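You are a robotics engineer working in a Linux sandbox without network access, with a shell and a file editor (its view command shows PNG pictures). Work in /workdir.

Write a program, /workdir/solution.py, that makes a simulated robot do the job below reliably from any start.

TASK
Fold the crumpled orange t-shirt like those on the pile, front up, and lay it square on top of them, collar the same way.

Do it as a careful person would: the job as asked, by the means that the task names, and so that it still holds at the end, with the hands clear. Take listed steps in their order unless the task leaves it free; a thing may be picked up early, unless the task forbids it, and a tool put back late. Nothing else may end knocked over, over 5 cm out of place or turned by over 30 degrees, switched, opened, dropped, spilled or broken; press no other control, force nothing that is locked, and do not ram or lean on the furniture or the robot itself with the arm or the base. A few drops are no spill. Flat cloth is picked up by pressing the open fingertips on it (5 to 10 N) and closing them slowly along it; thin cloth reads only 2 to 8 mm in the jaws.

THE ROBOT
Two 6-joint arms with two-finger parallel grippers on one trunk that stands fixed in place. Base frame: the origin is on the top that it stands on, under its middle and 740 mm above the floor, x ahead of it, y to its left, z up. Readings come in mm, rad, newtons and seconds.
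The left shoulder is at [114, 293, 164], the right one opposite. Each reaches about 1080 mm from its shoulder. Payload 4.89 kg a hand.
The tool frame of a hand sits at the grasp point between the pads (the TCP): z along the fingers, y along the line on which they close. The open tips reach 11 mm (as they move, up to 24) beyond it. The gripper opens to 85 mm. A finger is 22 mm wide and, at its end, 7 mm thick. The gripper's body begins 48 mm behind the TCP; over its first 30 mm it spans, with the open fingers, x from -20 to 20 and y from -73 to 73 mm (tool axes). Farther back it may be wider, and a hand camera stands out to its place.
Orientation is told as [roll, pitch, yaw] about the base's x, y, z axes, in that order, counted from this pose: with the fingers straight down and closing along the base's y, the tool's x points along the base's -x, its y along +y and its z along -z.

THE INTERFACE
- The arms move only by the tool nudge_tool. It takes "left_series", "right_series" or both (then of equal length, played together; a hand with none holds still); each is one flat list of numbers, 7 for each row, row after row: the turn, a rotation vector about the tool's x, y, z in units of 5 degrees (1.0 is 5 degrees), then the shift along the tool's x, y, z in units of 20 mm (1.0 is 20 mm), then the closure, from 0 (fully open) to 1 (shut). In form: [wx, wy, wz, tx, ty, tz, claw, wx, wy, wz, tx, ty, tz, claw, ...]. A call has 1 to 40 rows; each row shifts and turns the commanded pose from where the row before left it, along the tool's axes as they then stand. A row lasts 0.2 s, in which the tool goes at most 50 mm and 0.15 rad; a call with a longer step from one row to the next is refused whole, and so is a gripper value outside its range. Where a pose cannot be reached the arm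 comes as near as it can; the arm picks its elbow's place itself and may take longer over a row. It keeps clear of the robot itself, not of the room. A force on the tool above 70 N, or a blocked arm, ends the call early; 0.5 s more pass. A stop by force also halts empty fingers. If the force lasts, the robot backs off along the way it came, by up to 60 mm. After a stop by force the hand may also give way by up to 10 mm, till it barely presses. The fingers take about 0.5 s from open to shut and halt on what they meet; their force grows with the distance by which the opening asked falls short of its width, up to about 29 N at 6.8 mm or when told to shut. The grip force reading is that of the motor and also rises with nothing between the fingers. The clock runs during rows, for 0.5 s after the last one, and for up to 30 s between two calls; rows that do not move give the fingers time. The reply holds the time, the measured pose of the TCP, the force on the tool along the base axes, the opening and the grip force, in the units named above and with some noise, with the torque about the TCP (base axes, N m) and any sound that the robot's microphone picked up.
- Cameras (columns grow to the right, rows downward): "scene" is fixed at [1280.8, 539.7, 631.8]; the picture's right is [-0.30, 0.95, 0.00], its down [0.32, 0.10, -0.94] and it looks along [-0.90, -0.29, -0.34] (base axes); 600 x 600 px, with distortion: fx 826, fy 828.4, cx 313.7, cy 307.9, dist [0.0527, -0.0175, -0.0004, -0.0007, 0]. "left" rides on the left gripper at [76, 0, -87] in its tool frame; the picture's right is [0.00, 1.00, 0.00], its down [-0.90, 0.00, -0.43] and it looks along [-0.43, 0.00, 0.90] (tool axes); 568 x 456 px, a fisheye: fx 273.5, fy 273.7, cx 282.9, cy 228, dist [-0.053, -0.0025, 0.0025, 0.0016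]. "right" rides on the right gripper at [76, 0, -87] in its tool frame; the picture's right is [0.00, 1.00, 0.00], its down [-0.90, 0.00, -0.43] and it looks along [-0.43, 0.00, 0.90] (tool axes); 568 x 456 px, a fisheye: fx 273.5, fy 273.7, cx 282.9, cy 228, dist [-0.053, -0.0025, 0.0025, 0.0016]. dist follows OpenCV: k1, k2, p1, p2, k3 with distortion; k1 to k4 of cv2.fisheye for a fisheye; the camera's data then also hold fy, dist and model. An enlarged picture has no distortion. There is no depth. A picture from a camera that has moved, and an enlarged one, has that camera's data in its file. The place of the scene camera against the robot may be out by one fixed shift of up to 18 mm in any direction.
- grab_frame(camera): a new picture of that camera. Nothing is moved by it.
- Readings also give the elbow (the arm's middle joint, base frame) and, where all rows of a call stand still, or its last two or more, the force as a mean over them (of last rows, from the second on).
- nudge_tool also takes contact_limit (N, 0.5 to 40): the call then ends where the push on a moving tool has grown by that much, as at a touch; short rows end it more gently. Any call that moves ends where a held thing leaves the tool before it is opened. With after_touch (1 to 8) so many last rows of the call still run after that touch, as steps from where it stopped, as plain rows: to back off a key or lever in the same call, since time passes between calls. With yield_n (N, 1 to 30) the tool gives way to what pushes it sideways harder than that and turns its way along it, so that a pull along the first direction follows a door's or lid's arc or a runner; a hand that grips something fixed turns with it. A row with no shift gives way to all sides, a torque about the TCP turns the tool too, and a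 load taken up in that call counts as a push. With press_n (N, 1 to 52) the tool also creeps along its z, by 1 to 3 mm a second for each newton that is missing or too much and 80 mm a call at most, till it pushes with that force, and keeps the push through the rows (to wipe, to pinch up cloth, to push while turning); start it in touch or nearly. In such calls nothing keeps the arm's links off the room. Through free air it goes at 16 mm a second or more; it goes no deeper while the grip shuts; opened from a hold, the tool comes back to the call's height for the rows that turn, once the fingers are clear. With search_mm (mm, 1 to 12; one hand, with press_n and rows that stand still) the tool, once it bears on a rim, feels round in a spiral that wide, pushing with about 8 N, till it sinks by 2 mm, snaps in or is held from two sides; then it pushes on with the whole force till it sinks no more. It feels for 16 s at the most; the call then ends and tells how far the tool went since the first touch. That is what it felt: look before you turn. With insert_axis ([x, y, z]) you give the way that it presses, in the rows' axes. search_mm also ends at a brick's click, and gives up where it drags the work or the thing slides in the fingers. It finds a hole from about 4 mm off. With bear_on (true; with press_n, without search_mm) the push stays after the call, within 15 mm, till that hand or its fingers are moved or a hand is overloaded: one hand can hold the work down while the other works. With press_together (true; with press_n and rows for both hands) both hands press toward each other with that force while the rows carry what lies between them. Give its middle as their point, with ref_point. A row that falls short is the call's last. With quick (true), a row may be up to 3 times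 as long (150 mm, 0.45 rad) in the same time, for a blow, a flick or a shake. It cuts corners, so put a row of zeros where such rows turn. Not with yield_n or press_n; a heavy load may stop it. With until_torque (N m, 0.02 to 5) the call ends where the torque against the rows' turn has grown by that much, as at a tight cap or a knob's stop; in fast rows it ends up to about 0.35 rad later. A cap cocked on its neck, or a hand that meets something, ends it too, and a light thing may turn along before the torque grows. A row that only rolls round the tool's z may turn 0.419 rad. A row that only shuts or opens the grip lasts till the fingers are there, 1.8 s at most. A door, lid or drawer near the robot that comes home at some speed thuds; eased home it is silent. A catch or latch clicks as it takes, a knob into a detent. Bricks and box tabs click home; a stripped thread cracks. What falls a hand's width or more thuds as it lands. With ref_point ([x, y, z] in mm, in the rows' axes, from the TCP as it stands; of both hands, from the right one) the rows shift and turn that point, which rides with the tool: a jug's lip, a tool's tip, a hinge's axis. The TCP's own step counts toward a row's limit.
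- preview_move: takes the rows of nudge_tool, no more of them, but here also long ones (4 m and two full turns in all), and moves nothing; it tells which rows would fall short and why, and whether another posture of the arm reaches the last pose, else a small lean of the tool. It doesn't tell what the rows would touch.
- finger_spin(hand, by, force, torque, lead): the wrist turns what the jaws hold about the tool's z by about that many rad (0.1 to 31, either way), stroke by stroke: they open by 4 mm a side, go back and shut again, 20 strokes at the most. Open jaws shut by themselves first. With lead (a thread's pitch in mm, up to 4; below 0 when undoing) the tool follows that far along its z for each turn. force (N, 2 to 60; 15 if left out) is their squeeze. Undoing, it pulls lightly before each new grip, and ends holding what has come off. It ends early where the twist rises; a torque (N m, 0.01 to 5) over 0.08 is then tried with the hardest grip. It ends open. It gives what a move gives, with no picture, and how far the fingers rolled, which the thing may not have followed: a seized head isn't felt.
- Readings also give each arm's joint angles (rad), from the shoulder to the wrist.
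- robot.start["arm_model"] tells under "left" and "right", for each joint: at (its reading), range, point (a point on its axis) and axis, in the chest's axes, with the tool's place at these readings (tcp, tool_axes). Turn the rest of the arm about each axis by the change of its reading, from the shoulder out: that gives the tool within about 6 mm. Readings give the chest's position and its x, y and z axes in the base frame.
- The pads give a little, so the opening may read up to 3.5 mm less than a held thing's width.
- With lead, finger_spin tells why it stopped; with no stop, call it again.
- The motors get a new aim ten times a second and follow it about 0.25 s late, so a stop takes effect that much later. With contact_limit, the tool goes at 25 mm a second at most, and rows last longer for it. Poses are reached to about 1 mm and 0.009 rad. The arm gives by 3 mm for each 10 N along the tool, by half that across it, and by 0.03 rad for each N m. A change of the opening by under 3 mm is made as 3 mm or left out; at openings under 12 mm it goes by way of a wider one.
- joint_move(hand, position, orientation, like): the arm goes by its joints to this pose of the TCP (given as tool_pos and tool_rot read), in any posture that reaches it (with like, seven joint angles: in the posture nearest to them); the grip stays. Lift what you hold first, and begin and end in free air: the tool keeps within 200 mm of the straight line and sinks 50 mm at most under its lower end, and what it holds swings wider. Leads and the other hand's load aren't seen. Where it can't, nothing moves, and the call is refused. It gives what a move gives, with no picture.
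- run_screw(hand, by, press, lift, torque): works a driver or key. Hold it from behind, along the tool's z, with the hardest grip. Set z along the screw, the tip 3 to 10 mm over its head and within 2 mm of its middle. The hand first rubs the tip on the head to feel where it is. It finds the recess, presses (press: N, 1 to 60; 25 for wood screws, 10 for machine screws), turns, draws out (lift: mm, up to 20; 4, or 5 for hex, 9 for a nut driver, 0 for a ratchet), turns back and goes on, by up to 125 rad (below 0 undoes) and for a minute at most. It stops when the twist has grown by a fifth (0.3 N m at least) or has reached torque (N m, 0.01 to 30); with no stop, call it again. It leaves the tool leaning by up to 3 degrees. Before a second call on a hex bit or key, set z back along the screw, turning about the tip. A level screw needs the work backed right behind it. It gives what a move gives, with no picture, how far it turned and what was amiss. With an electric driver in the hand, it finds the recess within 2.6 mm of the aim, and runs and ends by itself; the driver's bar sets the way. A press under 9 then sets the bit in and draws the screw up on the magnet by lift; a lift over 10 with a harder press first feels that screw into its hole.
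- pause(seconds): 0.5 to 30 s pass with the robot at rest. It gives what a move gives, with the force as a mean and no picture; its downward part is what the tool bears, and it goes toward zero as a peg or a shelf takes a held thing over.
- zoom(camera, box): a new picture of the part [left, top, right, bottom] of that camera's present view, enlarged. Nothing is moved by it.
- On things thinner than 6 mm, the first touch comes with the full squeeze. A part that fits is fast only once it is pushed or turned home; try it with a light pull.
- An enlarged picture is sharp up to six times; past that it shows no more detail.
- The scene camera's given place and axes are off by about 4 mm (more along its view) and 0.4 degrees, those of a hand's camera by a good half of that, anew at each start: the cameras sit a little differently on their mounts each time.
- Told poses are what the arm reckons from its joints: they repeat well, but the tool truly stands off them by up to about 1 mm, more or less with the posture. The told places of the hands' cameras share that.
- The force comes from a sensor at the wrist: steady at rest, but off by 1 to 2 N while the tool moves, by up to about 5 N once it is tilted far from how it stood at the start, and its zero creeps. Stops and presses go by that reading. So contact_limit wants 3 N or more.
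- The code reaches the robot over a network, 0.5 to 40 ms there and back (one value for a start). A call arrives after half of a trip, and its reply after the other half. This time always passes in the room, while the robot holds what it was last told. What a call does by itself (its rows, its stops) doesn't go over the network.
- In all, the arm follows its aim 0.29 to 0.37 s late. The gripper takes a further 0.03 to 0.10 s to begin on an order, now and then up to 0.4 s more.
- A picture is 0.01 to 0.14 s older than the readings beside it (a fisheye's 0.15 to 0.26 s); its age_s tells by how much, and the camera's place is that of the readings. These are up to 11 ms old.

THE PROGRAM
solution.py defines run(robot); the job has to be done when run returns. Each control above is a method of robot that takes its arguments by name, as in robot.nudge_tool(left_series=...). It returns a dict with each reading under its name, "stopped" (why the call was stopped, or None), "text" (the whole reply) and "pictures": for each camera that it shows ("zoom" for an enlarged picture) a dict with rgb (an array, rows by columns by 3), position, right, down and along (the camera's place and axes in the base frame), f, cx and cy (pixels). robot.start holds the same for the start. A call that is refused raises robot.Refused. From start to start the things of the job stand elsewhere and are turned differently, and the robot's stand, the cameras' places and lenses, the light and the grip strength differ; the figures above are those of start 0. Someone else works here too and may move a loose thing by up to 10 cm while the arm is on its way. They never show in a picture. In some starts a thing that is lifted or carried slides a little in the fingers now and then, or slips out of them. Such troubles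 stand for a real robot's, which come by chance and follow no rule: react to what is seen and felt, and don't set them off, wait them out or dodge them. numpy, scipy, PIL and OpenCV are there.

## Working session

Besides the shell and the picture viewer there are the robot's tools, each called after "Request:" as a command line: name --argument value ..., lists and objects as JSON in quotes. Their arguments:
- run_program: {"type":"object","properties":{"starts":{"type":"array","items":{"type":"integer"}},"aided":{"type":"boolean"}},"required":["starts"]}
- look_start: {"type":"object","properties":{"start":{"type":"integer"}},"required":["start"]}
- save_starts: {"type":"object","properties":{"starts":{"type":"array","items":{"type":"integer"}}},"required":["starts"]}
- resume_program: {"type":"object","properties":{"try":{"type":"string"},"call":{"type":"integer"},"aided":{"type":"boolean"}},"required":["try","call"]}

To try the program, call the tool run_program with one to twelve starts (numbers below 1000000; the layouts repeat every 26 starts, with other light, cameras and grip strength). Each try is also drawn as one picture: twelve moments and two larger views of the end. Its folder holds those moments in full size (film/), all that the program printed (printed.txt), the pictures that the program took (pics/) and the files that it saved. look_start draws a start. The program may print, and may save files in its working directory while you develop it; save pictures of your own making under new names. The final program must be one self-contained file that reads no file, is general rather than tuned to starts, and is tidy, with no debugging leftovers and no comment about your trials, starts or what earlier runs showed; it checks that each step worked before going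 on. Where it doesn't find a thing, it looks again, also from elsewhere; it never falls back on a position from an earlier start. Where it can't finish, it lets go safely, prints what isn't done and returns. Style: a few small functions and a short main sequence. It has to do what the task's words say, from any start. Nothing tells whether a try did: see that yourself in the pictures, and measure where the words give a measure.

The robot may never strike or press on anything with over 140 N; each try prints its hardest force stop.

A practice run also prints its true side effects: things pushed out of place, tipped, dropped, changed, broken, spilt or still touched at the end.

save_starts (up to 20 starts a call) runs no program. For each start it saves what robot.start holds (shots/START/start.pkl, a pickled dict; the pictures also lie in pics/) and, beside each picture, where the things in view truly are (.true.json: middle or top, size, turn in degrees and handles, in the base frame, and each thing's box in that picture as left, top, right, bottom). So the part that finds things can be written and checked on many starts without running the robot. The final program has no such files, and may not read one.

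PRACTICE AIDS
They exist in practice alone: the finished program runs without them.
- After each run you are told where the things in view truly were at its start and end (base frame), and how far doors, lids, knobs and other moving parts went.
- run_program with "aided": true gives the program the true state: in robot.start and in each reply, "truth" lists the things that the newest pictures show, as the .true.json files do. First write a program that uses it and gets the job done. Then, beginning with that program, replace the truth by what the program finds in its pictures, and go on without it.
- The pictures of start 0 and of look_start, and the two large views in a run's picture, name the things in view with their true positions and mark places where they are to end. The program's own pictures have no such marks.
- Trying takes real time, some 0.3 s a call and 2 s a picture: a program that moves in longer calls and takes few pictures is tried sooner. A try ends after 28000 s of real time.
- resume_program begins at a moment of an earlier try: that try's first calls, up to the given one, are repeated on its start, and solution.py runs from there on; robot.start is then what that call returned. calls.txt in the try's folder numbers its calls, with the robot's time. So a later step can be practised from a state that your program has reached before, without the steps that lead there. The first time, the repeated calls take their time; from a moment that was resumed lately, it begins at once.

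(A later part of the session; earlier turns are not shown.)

```bash
cd /workdir; tail -20 /tmp/f_start11/log.txt; wc -l src/*.py dev/exp.py dev/hooks.py; cat src/c_move.py
```

```text
  #68 mv15 t=135.0 r=4 L[450 500 420] F[0. 0. 0.] w85.0  
  #69 mv13 t=138.2 r=4 R[330   0 600] F[0. 0. 0.] w4  
  #70 mv9 t=140.6 r=4 R[ 200 -100  120] F[0. 0. 0.] w4  
  #71 mv7 t=142.6 r=4 R[ 200 -100  220] F[0. 0. 0.] w40.0  
== push_pile
  #72 mv38 t=150.8 r=4 R[ 336 -675  162] F[0. 0. 0.] w85.0  
== finish
  !! a place is out of reach
  #73 mv9 t=153.2 r=4 L[ 400 -150  300] F[0. 0. 0.] w85.0  
== inspect
  #74 mv6 t=155.0 r=4 R[ 380 -675  400] F[0. 0. 0.] w85.0  
  #75 p20 right
  #76 p21 zoom
  #77 p22 left
  #78 p23 zoom
  #79 mv3 t=156.2 r=4 R[ 340 -675  440] F[0. 0. 0.] w85.0  
  #80 p24 right
  #81 mv4 t=157.6 r=4 R[ 250 -675  400] F[0. 0. 0.] w85.0  
  #82 p25 right
END 157.6
  187 src/a_core.py
  173 src/b_see.py
  177 src/c_move.py
  136 src/d_hands.py
  156 src/e_unfold.py
  110 src/f_fold.py
  247 src/g_stack.py
   59 dev/exp.py
   74 dev/hooks.py
 1319 total
# ---------------------------------------------------------------- motion

Goal = namedtuple("Goal", "position axes opening", defaults=(None, None, None))
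Leg = namedtuple("Leg", "goals step by_joints eased rows", defaults=(48, False, False, 1))


def flight(goals, step=90, eased=False):
    """A fast leg through free air, along the joints."""
    return Leg(goals, step, by_joints=True, eased=eased)


def rest(seconds):
    return Leg({}, rows=round(seconds / 0.2))


def poses_between(hand, a, b, fractions, by_joints):
    t = fractions[:, None]
    if by_joints:
        qa, qb = joints_for(hand, a.position, a.axes), joints_for(hand, b.position, b.axes)
        require(not np.isnan([qa, qb]).any(), "a place is out of reach")
        points, axes = skeleton(hand, qa + (qb - qa) * t)
        return points[:, -1], axes
    whole_turn = Rot.from_matrix(a.axes.T @ b.axes).as_rotvec()
    return a.position + (b.position - a.position) * t, a.axes @ Rot.from_rotvec(whole_turn * t).as_matrix()


def timing(leg, starts, ends):
    """How much of a leg is done after each of its rows."""
    rows = leg.rows
    for hand in starts:
        points, axes = poses_between(hand, starts[hand], ends[hand], np.linspace(0, 1, 11), leg.by_joints)
        turns = Rot.from_matrix(axes[:-1].transpose(0, 2, 1) @ axes[1:]).magnitude()
        rows = max(rows, 10 * norm(np.diff(points, axis=0)).max() / leg.step, 10 * turns.max() / 0.33)
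    count = np.arange(1, np.ceil(rows - 1e-6) + 1 + 2 * leg.eased)
    speed = np.minimum(np.minimum(count, count[::-1]), 3 if leg.eased else 1)
    return np.cumsum(speed) / speed.sum()


def series_for(start, path):
    rows = []
    for a, b in zip([start] + path, path):
        rotation = Rot.from_matrix(a.axes.T @ b.axes).as_rotvec(degrees=True)
        rows.append([*rotation / 5, *a.axes.T @ (b.position - a.position) / 20, np.clip(1 - b.opening / OPEN, 0, 1)])
    return np.array(rows)


class Arms:
    """The two arms; every path is checked against the arm model before it is run."""

    def __init__(self, robot):
        self.robot, self.state = robot, robot.start
        self.opening = dict.fromkeys(HANDS, OPEN)
        self.bounds = [-255, 660]

    def position(self, hand):
        return vec(*self.state[hand + "_tool_pos"])

    def axes(self, hand):
        return Rot.from_euler("xyz", self.state[hand + "_tool_rot"]).as_matrix() @ FINGERS_DOWN

    def pose(self, hand):
        return Goal(self.position(hand), self.axes(hand), self.opening[hand])

    def joints(self, hand):
        return joints_for(hand, self.position(hand), self.axes(hand))

    def force(self, hand):
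        return vec(*self.state[hand + "_contact_force"])

    def holds(self, hand):
        return self.opening[hand] == SHUT and 0.9 < self.state[hand + "_width"] < 32

    def span(self):
        return norm(self.position("left") - self.position("right"))

    def look(self, hand):
        return View(self.robot.grab_frame(camera=hand)["pictures"][hand])

    def room(self, hand, points, axes, alone=False):
        points = np.reshape(points, (-1, 3))
        joints = {hand: joints_for(hand, points, [axes] * len(points)), OTHER[hand]: self.joints(OTHER[hand])}
        apart = np.inf if alone else np.nan_to_num(clearance_between(joints["left"], joints["right"])).min()
        return min(clearance(hand, joints[hand], self.bounds).min(), apart)

    def roomiest(self, hand, points, options, enough=25, alone=False):
        """The first of the tool's orientations that leaves enough room at all points, or else the best."""
        rooms = []
        for axes in options:
            rooms.append(self.room(hand, points, axes, alone))
            if rooms[-1] >= enough:
                break
        return options[np.argmax(rooms)]

    def choose(self, points, options, enough=20, reach=0):
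        """The tools' orientations, the earliest among their options, that leave room with the TCPs short of the points by a reach."""
        fits = {hand: [(None, self.joints(hand), enough)] for hand in HANDS}
        for hand in points:
            places, axes = np.reshape(points[hand], (-1, 3)), np.array(options[hand])[:, None]
            joints = joints_for(hand, places - reach * axes[..., 2], axes.repeat(len(places), 1))
            rooms = np.minimum(clearance(hand, joints, self.bounds).reshape(len(axes), -1).min(1), enough)
            fits[hand] = [fit for fit in zip(options[hand], joints.reshape(len(axes), -1, 6), rooms) if fit[2] >= min(3, rooms.max())][:60]
        best, most = None, -np.inf
        for i, j in sorted(np.ndindex(len(fits["left"]), len(fits["right"])), key=sum):
            (left, q_left, room_left), (right, q_right, room_right) = fits["left"][i], fits["right"][j]
            if min(room_left, room_right) > most:
                room = min(room_left, room_right, np.nan_to_num(clearance_between(q_left, q_right), nan=-999).min())
                best, most = (dict(left=left, right=right), room) if room > most else (best, most)
        return {hand: best[hand] for hand in points}

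    def fitted(self, goals):
        """The goals with the tools leaned just enough to leave room."""
        leans = sorted(product(range(-40, 41, 10), repeat=2), key=norm)
        options = {hand: [tilted(goal.axes, lean, norm(lean)) for lean in leans] for hand, goal in goals.items()}
        axes = self.choose({hand: goal.position for hand, goal in goals.items()}, options, 15)
        return {hand: goal._replace(axes=axes[hand]) for hand, goal in goals.items()}

    def paths(self, legs):
        hands = [hand for hand in HANDS if any(hand in leg.goals for leg in legs)]
        starts, paths = {hand: self.pose(hand) for hand in hands}, {hand: [] for hand in hands}
        for leg in legs:
            ends = {hand: Goal(*[old if new is None else new for old, new in zip(start, leg.goals.get(hand, start))])
                    for hand, start in starts.items()}
            fractions = timing(leg, starts, ends)
            for hand, (a, b) in zip(hands, zip(starts.values(), ends.values())):
                openings = np.round(a.opening + (b.opening - a.opening) * fractions, 2)
                paths[hand] += map(Goal, *poses_between(hand, a, b, fractions, leg.by_joints), openings)
            starts = ends
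        return paths

    def is_clear(self, paths, least_apart):
        joints = {hand: self.joints(hand) for hand in HANDS}
        apart = clearance_between(*joints.values())[0]
        for hand, path in paths.items():
            now = clearance(hand, joints[hand], self.bounds)[0]
            joints[hand] = joints_for(hand, [pose.position for pose in path], [pose.axes for pose in path])
            if clearance(hand, joints[hand], self.bounds).min() < min(0, now - 3):
                return False
        return clearance_between(*joints.values()).min() > min(least_apart, apart - 3)

    def can(self, *legs):
        try:
            return self.is_clear(self.paths(legs), 0)
        except Setback:
            return False

    def move(self, *legs, **options):
        paths = self.paths(legs)
        require(self.is_clear(paths, -25), "an arm has no room for a move")
        for first in range(0, max(map(len, paths.values())), 40):
            self.play({hand: path[first:first + 40] for hand, path in paths.items()}, options)

    def travel(self, goals, *then, eased=False):
        """Goes to the goals by the first route that is clear, and on through further legs."""
        rise = Leg({hand: Goal(self.position(hand) + 150 * EZ) for hand in goals})
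        halfway = {hand: Goal((self.position(hand) + goal.position) / 2, poses_between(hand, self.pose(hand), goal, vec(0.5), True)[1][0])
                   for hand, goal in goals.items()}
        routes = [[flight(goals, eased=eased)], [Leg(goals, 70)], [flight(halfway), flight(goals)]]
        routes += [[flight({hand: goals[hand]}) for hand in order] for order in permutations(goals)]
        short = {hand: goal._replace(position=goal.position - 120 * goal.axes[:, 2]) for hand, goal in goals.items()}
        routes += [[flight({hand: short[hand]}) for hand in order] + [Leg(goals)] for order in permutations(goals)]
        routes += [[rise] + route for route in routes]
        self.move(*next((route for route in routes if self.can(*route)), routes[0]), *then)

    def play(self, paths, options):
        series = {hand + "_series": series_for(self.pose(hand), path) for hand, path in paths.items()}
        if any(norm(rows[:, :3]).max() > 1.7 or norm(rows[:, 3:6]).max() > 2.47 for rows in series.values()):
            options = dict(options, quick=True)
        try:
            self.state = self.robot.nudge_tool(**{name: rows.ravel().tolist() for name, rows in series.items()}, **options)
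        except self.robot.Refused as refusal:
            raise Setback(f"a move was refused: {refusal}") from None
        self.opening.update({hand: path[-1].opening for hand, path in paths.items()})
        if "contact_limit" not in options:
            require(not self.state["stopped"], f"a move was stopped: {self.state['stopped']}")
            require(all(norm(self.position(hand) - path[-1].position) < 25 for hand, path in paths.items()), "an arm fell short")
```

```bash
cd /workdir; cat src/a_core.py src/b_see.py
```

```text
from collections import namedtuple
from contextlib import suppress
from dataclasses import dataclass
from functools import partial, wraps
from itertools import permutations, product

import cv2
import numpy as np
from scipy import ndimage as ndi
from scipy.spatial.transform import Rotation as Rot

HANDS = ("left", "right")
SIDE = {"left": 1, "right": -1}
OTHER = {"left": "right", "right": "left"}
EX, EY, EZ = np.eye(3)
FINGERS_DOWN = np.diag([-1.0, 1, -1])

# The right arm; the left one is its mirror image.
SHOULDER = np.array([60.0, -420, 164])
UPPER_ARM, FOREARM, WRIST_OFFSET, WRIST, TOOL = 425, 392, 134, 100, 242
JOINT_RANGE = np.array([[-2.96, 2.96], [-1.65, 1.95], [0.15, 2.86], [-1.15, 4.76], [0.25, 2.89], [-3.05, 3.05]])
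OPEN, SHUT = 85, 0
CAMERA_MOUNT = np.array([76.0, 0, -87])


class Setback(Exception):
    """A step did not work out."""


class Miss(Setback):
    """The fingers shut without catching the cloth."""


def require(condition, trouble):
    if not condition:
        raise Setback(trouble)


# ---------------------------------------------------------------- geometry

def vec(*values):
    return np.array(values, float)


def norm(v):
    return np.linalg.norm(v, axis=-1)


def unit(v):
    v = np.asarray(v, float)
    return v / (norm(v)[..., None] + 1e-12)


def at(point, z):
    return vec(point[0], point[1], z)


def turn(axis, degrees):
    return Rot.from_rotvec(unit(axis) * np.radians(degrees)).as_matrix()


def heading(degrees):
    return vec(np.cos(np.radians(degrees)), np.sin(np.radians(degrees)))


def bearing_of(direction):
    return np.degrees(np.arctan2(direction[1], direction[0]))


def left_of(direction):
    return vec(-direction[1], direction[0])


def rotated(offsets, degrees):
    return offsets @ turn(EZ, degrees)[:2, :2].T


def wrapped(degrees):
    return (degrees + 180) % 360 - 180


def tilted(axes, toward, degrees):
    """The tool's axes with the fingers swung toward a level direction."""
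    return turn(np.cross(-EZ, at(toward, 0)), degrees) @ axes


def tool_axes(fingers, camera_side):
    z = unit(fingers)
    x = unit(camera_side - z * np.dot(camera_side, z))
    return np.column_stack([x, np.cross(z, x), z])


# ---------------------------------------------------------------- arm model

def mirror(hand):
    return vec(1, -SIDE[hand], 1)


def joints_for(hand, p, R):
    """Joint angles for tool poses (elbow up); NaN where out of reach."""
    m = mirror(hand)
    p, R = np.reshape(p, (-1, 3)) * m, np.reshape(R, (-1, 3, 3)) * np.outer(m, m)
    z = R[:, :, 2]
    w = p - TOOL * z - SHOULDER
    with np.errstate(invalid="ignore"):
        q1 = np.arctan2(w[:, 1], w[:, 0]) - np.arcsin(WRIST_OFFSET / norm(w[:, :2]))
        out = np.column_stack([np.cos(q1), np.sin(q1), 0 * q1])
        across = np.cross(EZ, out)
        a = unit(np.cross(z, across))
        x, y = ((w - WRIST * a) * out).sum(1), w[:, 2] - WRIST * a[:, 2]
        q3 = np.arccos((x * x + y * y - UPPER_ARM ** 2 - FOREARM ** 2) / (2 * UPPER_ARM * FOREARM))
    q2 = np.arctan2(x, y) - np.arctan2(FOREARM * np.sin(q3), UPPER_ARM + FOREARM * np.cos(q3))
    q4 = (q2 + q3 + np.arctan2(a[:, 2], (a * out).sum(1)) + 1.335) % (2 * np.pi) - 1.335
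    q5 = np.arccos(np.clip((z * across).sum(1), -1, 1))
    q6 = np.arctan2((a * R[:, :, 1]).sum(1), -(a * R[:, :, 0]).sum(1))
    return np.column_stack([q1, q2, q3, q4, q5, q6])


def skeleton(hand, q):
    """The arm's corner points from the shoulder to the TCP, and the tool's axes."""
    q1, q2, q3, q4, q5, q6 = np.reshape(q, (-1, 6)).T[:, :, None]
    out = np.cos(q1) * EX + np.sin(q1) * EY
    across = np.cross(EZ, out)

    def ray(angle):
        return np.sin(angle) * out + np.cos(angle) * EZ

    a = ray(q2 + q3 - q4 + np.pi / 2)
    z = np.cos(q5) * across + np.sin(q5) * np.cross(across, a)
    x = np.sin(q6) * np.cross(z, -a) - np.cos(q6) * a
    links = [SHOULDER + 0 * a, 138 * across, UPPER_ARM * ray(q2), -131 * across, FOREARM * ray(q2 + q3),
             127 * across, WRIST * a, TOOL * z]
    m = mirror(hand)
    return np.cumsum(np.stack(links, 1), 1) * m, np.stack([x, np.cross(z, x), z], -1) * np.outer(m, m)


def rod(a, b, radius, count):
    centres = np.linspace(a, b, count, axis=-2)
    return np.concatenate([centres, np.full(centres.shape[:-1] + (1,), radius)], -1)


MAST = np.vstack([rod(vec(0, 0, 110), vec(-190, 0, 860), 18, 22), rod(vec(-80, 0, 100), vec(65, 0, 100), 30, 5),
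                  [[-195, 0, 900, 60], [0, 0, 30, 50]]])


def arm_balls(hand, q):
    """Balls (x, y, z, radius) that cover the upper arm, the forearm, the wrist, the gripper and the upper arm's thick root."""
    P, R = skeleton(hand, q)

    def link(i, radius, count):
        return rod(P[:, i], P[:, i + 1], radius, count)

    def on_tool(a, b, radius, count):
        return rod(P[:, 7] + R @ vec(*a), P[:, 7] + R @ vec(*b), radius, count)

    gripper = [on_tool((0, 0, -200), (0, 0, -100), 42, 4), on_tool((0, -48, -62), (0, 48, -62), 24, 4),
               on_tool((86, 0, -105), (86, 0, -105), 32, 1), on_tool((0, 0, -25), (0, 0, 5), 18, 2)]
    return (np.hstack([link(0, 66, 4), link(1, 48, 9), link(2, 66, 3)]), link(3, 42, 9),
            np.hstack([link(4, 48, 4), link(5, 48, 3)]), np.hstack(gripper), link(1, 80, 11)[:, :3])


def gap(a, b):
    a, b = a[..., :, None, :], b[..., None, :, :]
    return (norm(a[..., :3] - b[..., :3]) - a[..., 3] - b[..., 3]).min((-1, -2))


def margins(hand, q, bounds):
    q = np.reshape(q, (-1, 6))
    upper, fore, wrist, gripper = parts = arm_balls(hand, q)[:4]
    whole, end = np.hstack(parts), np.hstack([wrist, gripper])
    foot = rod(at(SHOULDER, 10) * mirror(hand), SHOULDER * mirror(hand), 104, 4)
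    return dict(joint=300 * np.minimum(q - JOINT_RANGE[:, 0], JOINT_RANGE[:, 1] - q).min(1),
                back=(whole[..., 0] - whole[..., 3]).min(1) - bounds[0],
                front=bounds[1] - (whole[..., 0] + whole[..., 3]).max(1),
                table=(gripper[:, :-2, 2] - gripper[:, :-2, 3]).min(1), wrist=wrist[..., 2].min(1) - 75,
                mast=gap(whole, MAST), foot=gap(end, foot), upper=gap(end, upper) - 28, fore=gap(gripper, fore))


def clearance(hand, q, bounds):
    """How far (mm) each posture keeps from the joints' ends, the bench, the workspace's bounds and the robot."""
    return np.nan_to_num(np.min(list(margins(hand, q, bounds).values()), 0), nan=-999)


def clearance_between(q_left, q_right):
    return gap(np.hstack(arm_balls("left", q_left)), np.hstack(arm_balls("right", q_right))) - 12


# ---------------------------------------------------------------- pictures

CELL = 2.0
GRID = np.stack(np.meshgrid(np.arange(-200, 760, CELL), np.arange(-1100, 1100, CELL), indexing="ij"), -1)
FINGERS_ROW = 38


def disc(radius):
    return cv2.getStructuringElement(cv2.MORPH_ELLIPSE, (2 * int(radius) + 1,) * 2)


def morph(mask, operation, radius):
    return cv2.morphologyEx(mask.astype(np.uint8), operation, disc(radius)) > 0


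def blobs(mask, least):
    """The connected parts of a mask, the largest first."""
    labels, _ = ndi.label(mask)
    sizes = np.bincount(labels[mask], minlength=1)
    return [labels == i for i in np.argsort(-sizes) if sizes[i] >= least]


def lifted(points, z):
    return np.concatenate([points, np.full(points.shape[:-1] + (1,), float(z))], -1)


def orange_in(rgb):
    red, green, blue = np.log(cv2.GaussianBlur(rgb.astype(np.float32), (0, 0), 0.8) + 4).transpose(2, 0, 1)
    redness, yellowness = red - green, green - blue
    grey = (red > np.log(60)) & (abs(redness) < 0.2)
    cast = np.median(redness[grey]) if grey.any() else 0
    return (redness - cast > 0.35) & (yellowness > 0.12) & (red > np.log(28))


class View:
    """A hand camera's picture together with the camera's place."""

    def __init__(self, data):
        self.rgb = data["rgb"]
        self.position = np.array(data["position"], float)
        self.axes = np.array([data["right"], data["down"], data["along"]], float)
        self.focal, self.centre = vec(data["f"], data["fy"]), vec(data["cx"], data["cy"])
        self.distortion = [*data["dist"][::-1], 1]
        self.orange = orange_in(self.rgb)

    def project(self, points):
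        local = (points - self.position) @ self.axes.T
        angle = np.minimum(np.arctan2(norm(local[..., :2]), local[..., 2]), 1.6)
        radius = angle * np.polyval(self.distortion, angle ** 2)
        return unit(local[..., :2]) * radius[..., None] * self.focal + self.centre

    def sample(self, image, points):
        pixels = self.project(points).astype(np.float32)
        return cv2.remap(image.astype(np.float32), pixels[..., 0], pixels[..., 1], cv2.INTER_LINEAR)

    def unhidden(self):
        """The pixels inside the lens's circle and ahead of the fingers."""
        offset = np.dstack(np.indices(self.orange.shape)[::-1]) - self.centre
        return (norm(offset) < self.focal[0]) & (offset[..., 1] < FINGERS_ROW)


class Patch:
    """Cloth as seen from above, on the grid of the bench."""

    def __init__(self, mask, orange, seen):
        self.orange = mask & orange
        self.whole = seen[mask].all()
        self.points = GRID[mask]
        self.centre = self.points.mean(0)
        self.area = len(self.points) * CELL ** 2
        self.stripes = GRID[morph(mask & ~orange, cv2.MORPH_OPEN, 4)]
        contours, _ = cv2.findContours(mask.astype(np.uint8), cv2.RETR_EXTERNAL, cv2.CHAIN_APPROX_NONE)
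        columns, rows = max(contours, key=len)[:, 0].T
        self.outline = GRID[rows, columns]


def end_of(points, through, direction, band=8):
    """Where the points end along a line."""
    offsets = points - through
    near = abs(offsets @ left_of(direction)) < band
    require(near.any(), "the cloth is not where it should lie")
    return through + direction * (offsets[near] @ direction).max()


def square_to(stripes, roughly):
    """The direction that crosses the stripes at right angles."""
    ways = [rotated(roughly, angle) for angle in np.arange(-20, 20, 0.5)]
    return min(ways, key=lambda way: np.ptp(np.percentile(stripes @ way, [1, 99])))


def patches(views, z, half_width=np.inf):
    """The pieces of cloth that all views agree on at a height, the largest first."""
    points = lifted(GRID, z)
    seen = np.array([view.sample(view.unhidden(), points) > 0.5 for view in views])
    orange = [morph(view.sample(view.orange, points) > 0.5, cv2.MORPH_OPEN, 1) for view in views]
    cloth = [ndi.binary_fill_holes(morph(mask, cv2.MORPH_CLOSE, 12)) for mask in orange]

    def agreed(masks):
        return np.any(masks, 0) & (masks | ~seen).all(0) & (abs(GRID[..., 1]) < half_width)

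    return [Patch(mask, agreed(orange), seen.any(0)) for mask in blobs(agreed(cloth), 8000 / CELL ** 2)]


def bench_edge(views):
    """The x at which the bench's top ends: the long straight line that all views put in one place."""
    points = lifted(GRID[GRID[:, 0, 0] > 250, ::2], 0)
    scores = []
    for view in views:
        shade = view.sample(np.log(view.rgb.mean(2) + 4), points)
        usable = view.sample(morph(view.unhidden() & ~view.orange, cv2.MORPH_ERODE, 4), points) > 0.5
        step = abs(ndi.gaussian_filter(shade, (1.5, 5), order=(1, 0))) * usable
        near = abs(points[0, :, 1] - view.position[1]) < 450
        scores.append(np.percentile(step[:, near], 60, axis=1))
    score = ndi.gaussian_filter1d(np.min(ndi.maximum_filter1d(scores, 5), 0), 2)
    return points[score.argmax(), 0, 0] if score.max() > 0.004 else None


Rectangle = namedtuple("Rectangle", "centre collar length width")


def folded_shape(patch):
    """A folded shirt's rectangle; the collar lies at the end away from the stripes."""
    centre, size, angle = cv2.minAreaRect(patch.outline.astype(np.float32))
    along = heading(angle if size[0] > size[1] else angle + 90)
    require(len(patch.stripes) > 500, "no stripes show on the folded shirt")
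    collar = along * np.sign((centre - patch.stripes.mean(0)) @ along)
    return Rectangle(vec(*centre), collar, max(size), min(size))


def corners_of(shape):
    return shape.centre + np.array([[1, 1], [1, -1], [-1, -1], [-1, 1]]) @ [
        shape.collar * shape.length / 2, left_of(shape.collar) * shape.width / 2]


def neckline(across):
    """Points of the shirt's top edge, upward and leftward from the middle of its neck."""
    return np.column_stack([np.interp(abs(across), [0, 30, 55, 77, 90, 211], [0, 2, 9, 19, 4, -39]), across])


def find_neck(patch, bearings, across):
    """The middle of the neck on the side toward the robot, the bearing in which it points, and the outline's misfit."""
    rim = patch.orange & ~ndi.binary_erosion(patch.orange)
    distance = CELL * cv2.distanceTransform((~rim).astype(np.uint8), cv2.DIST_L2, 3)
    places = GRID[rim & (np.cumsum(patch.orange, 0) < 4)]
    fits = []
    for bearing in bearings:
        points = places[:, None] + rotated(neckline(across), bearing)
        misfits = ndi.map_coordinates(distance, ((points - GRID[0, 0]) / CELL).T, order=1, mode="nearest")
        misfits = np.sqrt((misfits ** 2).mean(0))
        fits.append((places[misfits.argmin()], bearing, misfits.min()))
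    return min(fits, key=lambda fit: fit[2])


def lowest_corner(views, holder):
    """A point just above the lowest tip of the cloth that hangs from a hand, carved out of its outlines."""
    across = np.arange(-220, 220, 4.0)
    level = np.stack(np.meshgrid(across, across), -1) + holder[:2]
    shapes = [morph(np.any(blobs(view.orange, 600)[:1] or [view.orange], 0), cv2.MORPH_CLOSE, 5) for view in views]
    shapes = [morph(shape, cv2.MORPH_DILATE, 1) for shape in shapes]

    def sections(z):
        points = lifted(level, z)
        inside = np.all([view.sample(shape, points) > 0.5 for view, shape in zip(views, shapes)], 0)
        return [points[mask] for mask in blobs(inside, 3)]

    for z in np.arange(max(holder[2] - 820, 120), holder[2] - 200, 4):
        for tip in sections(z):
            near = [point for part in sections(z + 20) for point in part[norm(part - tip.mean(0)) < 45]]
            if near:
                return np.mean(near, 0)
    raise Setback("the hanging shirt is not in sight")
```

```bash
cd /workdir; cat src/d_hands.py src/e_unfold.py
```

```text
# ---------------------------------------------------------------- handling cloth

def outward(hand, point):
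    """The level direction in which the arm stretches to reach a point."""
    offset = at(point, 0) * mirror(hand) - at(SHOULDER, 0)
    angle = np.arctan2(offset[1], offset[0]) - np.arcsin(min(1, WRIST_OFFSET / norm(offset)))
    return vec(np.cos(angle), np.sin(angle), 0) * mirror(hand)


def reaching(hand, point, rise, swing, spin=0):
    """The tool's axes with the fingers raised from straight down toward where the arm stretches, and swung outward."""
    out = outward(hand, point)
    return turn(EZ, swing * SIDE[hand]) @ tilted(turn(EZ, spin * SIDE[hand]) @ tool_axes(-EZ, -out), out, rise)


def tip_reach(opening):
    return 24 - 57.15 * (1 - np.sqrt(1 - ((opening / 2 - 5) / 57.15) ** 2))


def tips_at(point, axes, opening, height):
    """The goal that has the fingertips at a height over a point of the bench."""
    return Goal(at(point, height + 11 * abs(axes[2, 0])) - axes[:, 2] * tip_reach(opening), axes, opening)


def pinch_options(camera_side):
    """The tool's axes that set both fingertips down alike, the most upright first."""
    upright = tool_axes(-EZ, at(camera_side, 0))
    return [tilted(upright, camera_side, angle) for angle in (0, 10, -10, 20, -20, 30, -30, 40, -40)]


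def column(point, low=25, high=130):
    return [at(point, low), at(point, high)]


def pinch(arms, points, options, opening=45, floor=0):
    """Presses the open fingertips on the cloth at each hand's point and shuts them slowly."""
    axes = arms.choose({hand: column(point, np.min(floor) + 10, 130) for hand, point in points.items()}, options, reach=tip_reach(opening))

    def level(width, heights, sway=0):
        return {hand: tips_at(points[hand] + sway * axes[hand][:2, 0], axes[hand], width, height)
                for hand, height in zip(points, np.broadcast_to(floor + heights, len(points)))}

    arms.travel(level(opening, 125 - floor), Leg(level(opening, 25), 55), Leg(level(opening, 5), 12))
    heights = 5 + np.clip([(arms.force(hand)[2] - 7) * 0.4 - 1 for hand in points], -4.5, 8)
    with suppress(Setback):
        arms.move(*[Leg(level(width, heights, 0.8 * (-1) ** row)) for row, width in enumerate(np.linspace(opening, SHUT, 6))])
        if any(arms.state[hand + "_width"] > 9 for hand in points):
            arms.move(Leg(level(SHUT, heights)))
    if not all(map(arms.holds, points)):
        release(arms, points)
        raise Miss("the fingers did not catch the cloth")


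def insistent(grasp):
    """Has a grasp that missed begun again, looking included, up to three times in all."""
    @wraps(grasp)
    def repeated(*arguments):
        for _ in range(2):
            try:
                return grasp(*arguments)
            except Miss:
                pass
        return grasp(*arguments)
    return repeated


def release(arms, hands, opening=40, retreat=45, rise=10):
    """Opens the fingers and draws them back."""
    def back(distance, height):
        return {hand: Goal(arms.position(hand) - distance * arms.axes(hand)[:, 2] + height * EZ, arms.axes(hand), opening)
                for hand in hands}

    arms.move(Leg(back(3, 0), rows=3), Leg(back(6, 0)), Leg(arms.fitted(back(retreat, rise)), 25),
              Leg(arms.fitted(back(60, rise + 30))))


def stretch(arms, most):
    """Draws the hands apart until the cloth between them is taut."""
    direction = unit(arms.position("left") - arms.position("right"))
    goals = {hand: Goal(arms.position(hand) + SIDE[hand] * direction * most / 2) for hand in HANDS}
    arms.move(Leg(goals, step=4), contact_limit=3.5)
    require(all(map(arms.holds, HANDS)), "the shirt slipped out of a hand")
    return arms.span()


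def held_out(arms, x, z, span, lean=0, toe=0, slant=0, y=0):
    """Goals that hold a line of the shirt along y. The fingers lean toward the robot and toe in toward each other."""
    half = vec(0, np.sqrt(span ** 2 - slant ** 2), slant) / 2
    changes = sorted(product(range(-32, 33, 8), repeat=2), key=norm)
    goals = {}
    for hand, side in SIDE.items():
        point = vec(x, y, z + abs(slant) / 2) + side * half
        options = [tilted(tilted(tool_axes(-EZ, side * EY), -side * EY, toe + a), -EX, lean + b) for a, b in changes]
        goals[hand] = Goal(point, arms.roomiest(hand, point, options, 15, alone=True))
    return goals


def overhead(hand, x=380, y=190, z=430, lean=15):
    return Goal(vec(x, SIDE[hand] * y, z), tilted(FINGERS_DOWN, -EX, lean), OPEN)


def stand_aside(arms, hand):
    arms.travel({hand: overhead(hand, x=450, y=500, z=420, lean=0)})


def look_down(arms, hands=HANDS, **where):
    arms.travel({hand: overhead(hand, **where) for hand in hands}, rest(0.4))
    return [arms.look(hand) for hand in hands]


def find_shirt(arms, height=8, hands=HANDS, **where):
    for place in (where, dict(x=430, y=240, z=470, lean=5)):
        for patch in patches(look_down(arms, hands, **place), height, 560):
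            if abs(patch.centre[1]) < 460:
                return patch
    raise Setback("the shirt is not in sight")


def find_pile(arms, hands, near, height):
    x, y = max(near[0] + 140, 340), abs(near[1])
    for place in (dict(x=x, y=y, z=440, lean=15), dict(x=x + 70, y=y - 60, z=520, lean=12)):
        piles = [patch for view in look_down(arms, hands, **place) for patch in patches([view], height)
                 if abs(patch.centre[1]) > 480 and patch.whole]
        if piles:
            return max(piles, key=lambda patch: len(patch.stripes))
    raise Setback("the pile is not in sight")


def look_at_pile(arms, pile, height):
    return find_pile(arms, [pile_hand(pile)], pile.centre, height)


def locate_pile(arms, pile):
    return folded_shape(look_at_pile(arms, pile, PILE_HEIGHT - 6))


# ---------------------------------------------------------------- unfolding

HANG_HEIGHT, TIP_HEIGHT = 1020, 300
DIAGONAL = 705


@dataclass
class Bench:
    """The x up to which the shirt is laid out, the pile as it lies now, and where it lay before it was slid."""
    edge: float
    pile: Rectangle
    home: np.ndarray = None


def survey(arms):
    arms.move(Leg({hand: overhead(hand) for hand in HANDS}, 80))
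    edge = bench_edge(look_down(arms) + look_down(arms, x=440, y=300, z=380, lean=20))
    arms.bounds = [arms.bounds[0], 900] if edge else [-550, arms.bounds[1]]
    pile = folded_shape(find_pile(arms, HANDS, vec(280, 700), PILE_HEIGHT - 6))
    return Bench(edge or 430, pile)


def loose_tip(arms, shirt, edge):
    """A hand and a spot for the tip of cloth that sticks out farthest within reach."""
    reach = norm(shirt.outline - shirt.centre)
    peaks = np.flatnonzero(reach == ndi.maximum_filter1d(reach, 21, mode="wrap"))
    for tip, hand in product(shirt.outline[peaks[np.argsort(-reach[peaks])]], ("right", "left")):
        if not -150 < SIDE[hand] * tip[1] < 490:
            continue
        out = unit(tip - shirt.points[norm(shirt.points - tip) < 90].mean(0))
        point = shirt.points[norm(shirt.points - tip) < 50].mean(0)
        options = pinch_options(out) + pinch_options(-out)
        if point[0] < edge - 15 and any(arms.room(hand, column(point), axes, alone=True) > 12 for axes in options):
            return hand, point, options
    raise Setback("no edge of the shirt is within reach")


@insistent
def pick_up(arms, bench):
    """Pinches a loose tip of the shirt, or its chest if it lies on the pile, and tells which hand has it."""
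    try:
        hand, point, options = loose_tip(arms, find_shirt(arms), bench.edge)
        floor = 0
    except Setback:
        hand, point = pile_hand(bench.pile), look_at_pile(arms, bench.pile, PILE_HEIGHT).centre + 70 * bench.pile.collar
        options, floor = pinch_options(vec(-1, 0)), PILE_HEIGHT + 6
    stand_aside(arms, OTHER[hand])
    pinch(arms, {hand: point}, {hand: options}, 60, floor)
    return hand


def watch_pose(hand, axis, bearing):
    """The free hand's pose that has its camera level and aimed at a vertical line."""
    direction = at(heading(-SIDE[hand] * bearing), 0)
    axes = tool_axes(direction - 0.45 * EZ, -EZ)
    return Goal(at(axis, TIP_HEIGHT) - 350 * direction - axes @ CAMERA_MOUNT, axes, OPEN)


def hang(arms, hand, edge):
    """Lifts the shirt until it hangs free and still."""
    point = vec(np.clip(edge - 70, 290, 320), SIDE[hand] * 165, HANG_HEIGHT)
    if arms.position(hand)[2] < 170:
        arms.move(Leg(arms.fitted({hand: Goal(at(arms.position(hand), 180), arms.axes(hand))})))
    goal = Goal(point, reaching(hand, point, 95, 20, 150 * np.sign(arms.joints(hand)[0, 5])))
    arms.travel({hand: goal}, flight({OTHER[hand]: watch_pose(OTHER[hand], point, 126)}), rest(1.6), eased=True)
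    require(arms.holds(hand), "the shirt slipped out of the hand")


@insistent
def take_lowest_corner(arms, hand):
    top, views = arms.position(OTHER[hand]), []
    for bearing in (126, 98):
        arms.travel({hand: watch_pose(hand, top, bearing)}, rest(0.2))
        views.append(arms.look(hand))
    point = lowest_corner(views, top)
    options = [reaching(hand, point, rise, swing) for rise in (95, 85, 70, 55, 40) for swing in (0, 15, -15)]
    axes = max(options, key=lambda a: min(arms.room(hand, np.linspace(point, point - 110 * a[:, 2] - 45 * EZ, 4), a), 35))
    ready = {hand: Goal(point - 110 * axes[:, 2] - 45 * EZ, axes, OPEN)}
    arms.travel(ready, rest(0.4))
    with suppress(Setback):
        point = lowest_corner(views + [arms.look(hand)], top)
        arms.move(Leg({hand: Goal(point - 30 * axes[:, 2] - 45 * EZ)}, 40), Leg({hand: Goal(point)}, 30))
        arms.move(Leg({hand: Goal(point + 3 * EZ, None, SHUT)}), Leg({hand: Goal(point + 9 * EZ)}, rows=2))
        if arms.state[hand + "_width"] > 9:
            arms.move(Leg({hand: Goal()}, rows=2))
    if not arms.holds(hand):
        arms.move(Leg(ready))
        raise Miss("the fingers did not catch the hanging corner")


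def keep_one_hold(arms, keeper="right"):
    """Leaves the shirt to one hand, if any holds it, and tells which."""
    for hand in (keeper, OTHER[keeper]):
        if arms.holds(hand):
            release(arms, [OTHER[hand]])
            stand_aside(arms, OTHER[hand])
            return hand
    return None


def spread_diagonal(arms, holder, edge):
    """Takes the lowest corner, hand after hand, until two opposite ones are held; tells the hand that it last hung from."""
    for _ in range(4):
        hang(arms, holder, edge)
        take_lowest_corner(arms, OTHER[holder])
        span = arms.span()
        arms.travel(held_out(arms, 300, 620, span - 100, 10, 15), Leg(held_out(arms, 300, 620, span + 10, 10, 15)))
        if stretch(arms, 110) > DIAGONAL:
            return holder
        holder = keep_one_hold(arms, OTHER[holder])
    raise Setback("the shirt does not come untangled")


def lay_yoke(arms, hand, edge):
    """Lays the shoulders down, and the hand lets go of its sleeve; the other keeps the hem's corner up."""
    span = arms.span() - 4
    slope = dict(span=span, toe=15, slant=-0.45 * span * SIDE[hand], y=50 * SIDE[hand])
    x = np.interp(edge, [315, 465], [290, 365])
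    down = held_out(arms, x, 50, **slope)
    slack = arms.fitted({hand: down[hand]._replace(position=down[hand].position - 55 * SIDE[hand] * EY - 10 * EX)})
    arms.move(Leg(held_out(arms, 160, 300, lean=40, **slope)), rest(0.4), Leg(held_out(arms, (320 + x) / 3, 217, lean=34, **slope), 37),
              Leg(down, 37), Leg(slack, 35))
    release(arms, [hand])


@insistent
def take_shoulder(arms, hand):
    """Takes the shoulder on the side whose hem the other hand holds."""
    side, shirt = SIDE[hand], find_shirt(arms, 5, [hand], x=340, y=130, z=400)
    neck, bearing, misfit = find_neck(shirt, side * np.arange(138, 172, 2), side * np.arange(0, 180, 4))
    require(misfit < 7.5 and neck[0] < arms.position(OTHER[hand])[0] - 35 and 0 < side * neck[1] < 170,
            "the shoulders do not lie open")
    point = neck + rotated(vec(-66, side * 214), bearing)
    pinch(arms, {hand: point}, {hand: pinch_options(heading(bearing + 15 * side))})
    arms.move(Leg(arms.fitted({hand: Goal(at(point, 440) + 110 * side * EY, arms.axes(hand))})))


def lift_side(arms, span):
    """Lifts the shirt by the line between the hands, and tells that line's length."""
    arms.move(Leg({hand: Goal(at(arms.position(hand), max(200, arms.position(hand)[2]))) for hand in HANDS}),
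              flight(held_out(arms, 330, 610, span, 0, 10), 70))
    return stretch(arms, max(710 - span, 80)) - 3


def lay_open(arms, edge, span):
    """Lays the shirt toward the robot, so that its free side lies flat along the bench's edge."""
    low = np.interp(edge, [315, 365, 410, 465], [390, 355, 305, 245])
    if arms.bounds[1] > edge + 300:
        start = [Leg(held_out(arms, edge + 70, 560, span, -15)), Leg(held_out(arms, edge + 60, 410, span))]
    else:
        start = [Leg(held_out(arms, edge + 90, 600, span, -15)), Leg(held_out(arms, edge - 35, 460, span, 10), 35)]
    arms.move(*start, Leg(held_out(arms, 175, low, span, 58, -20), 35), Leg(held_out(arms, 175, 150, span - 20, 58, -20), 45),
              Leg(held_out(arms, 200, 65, span - 25, 55, -15), 45))
    release(arms, HANDS)
```

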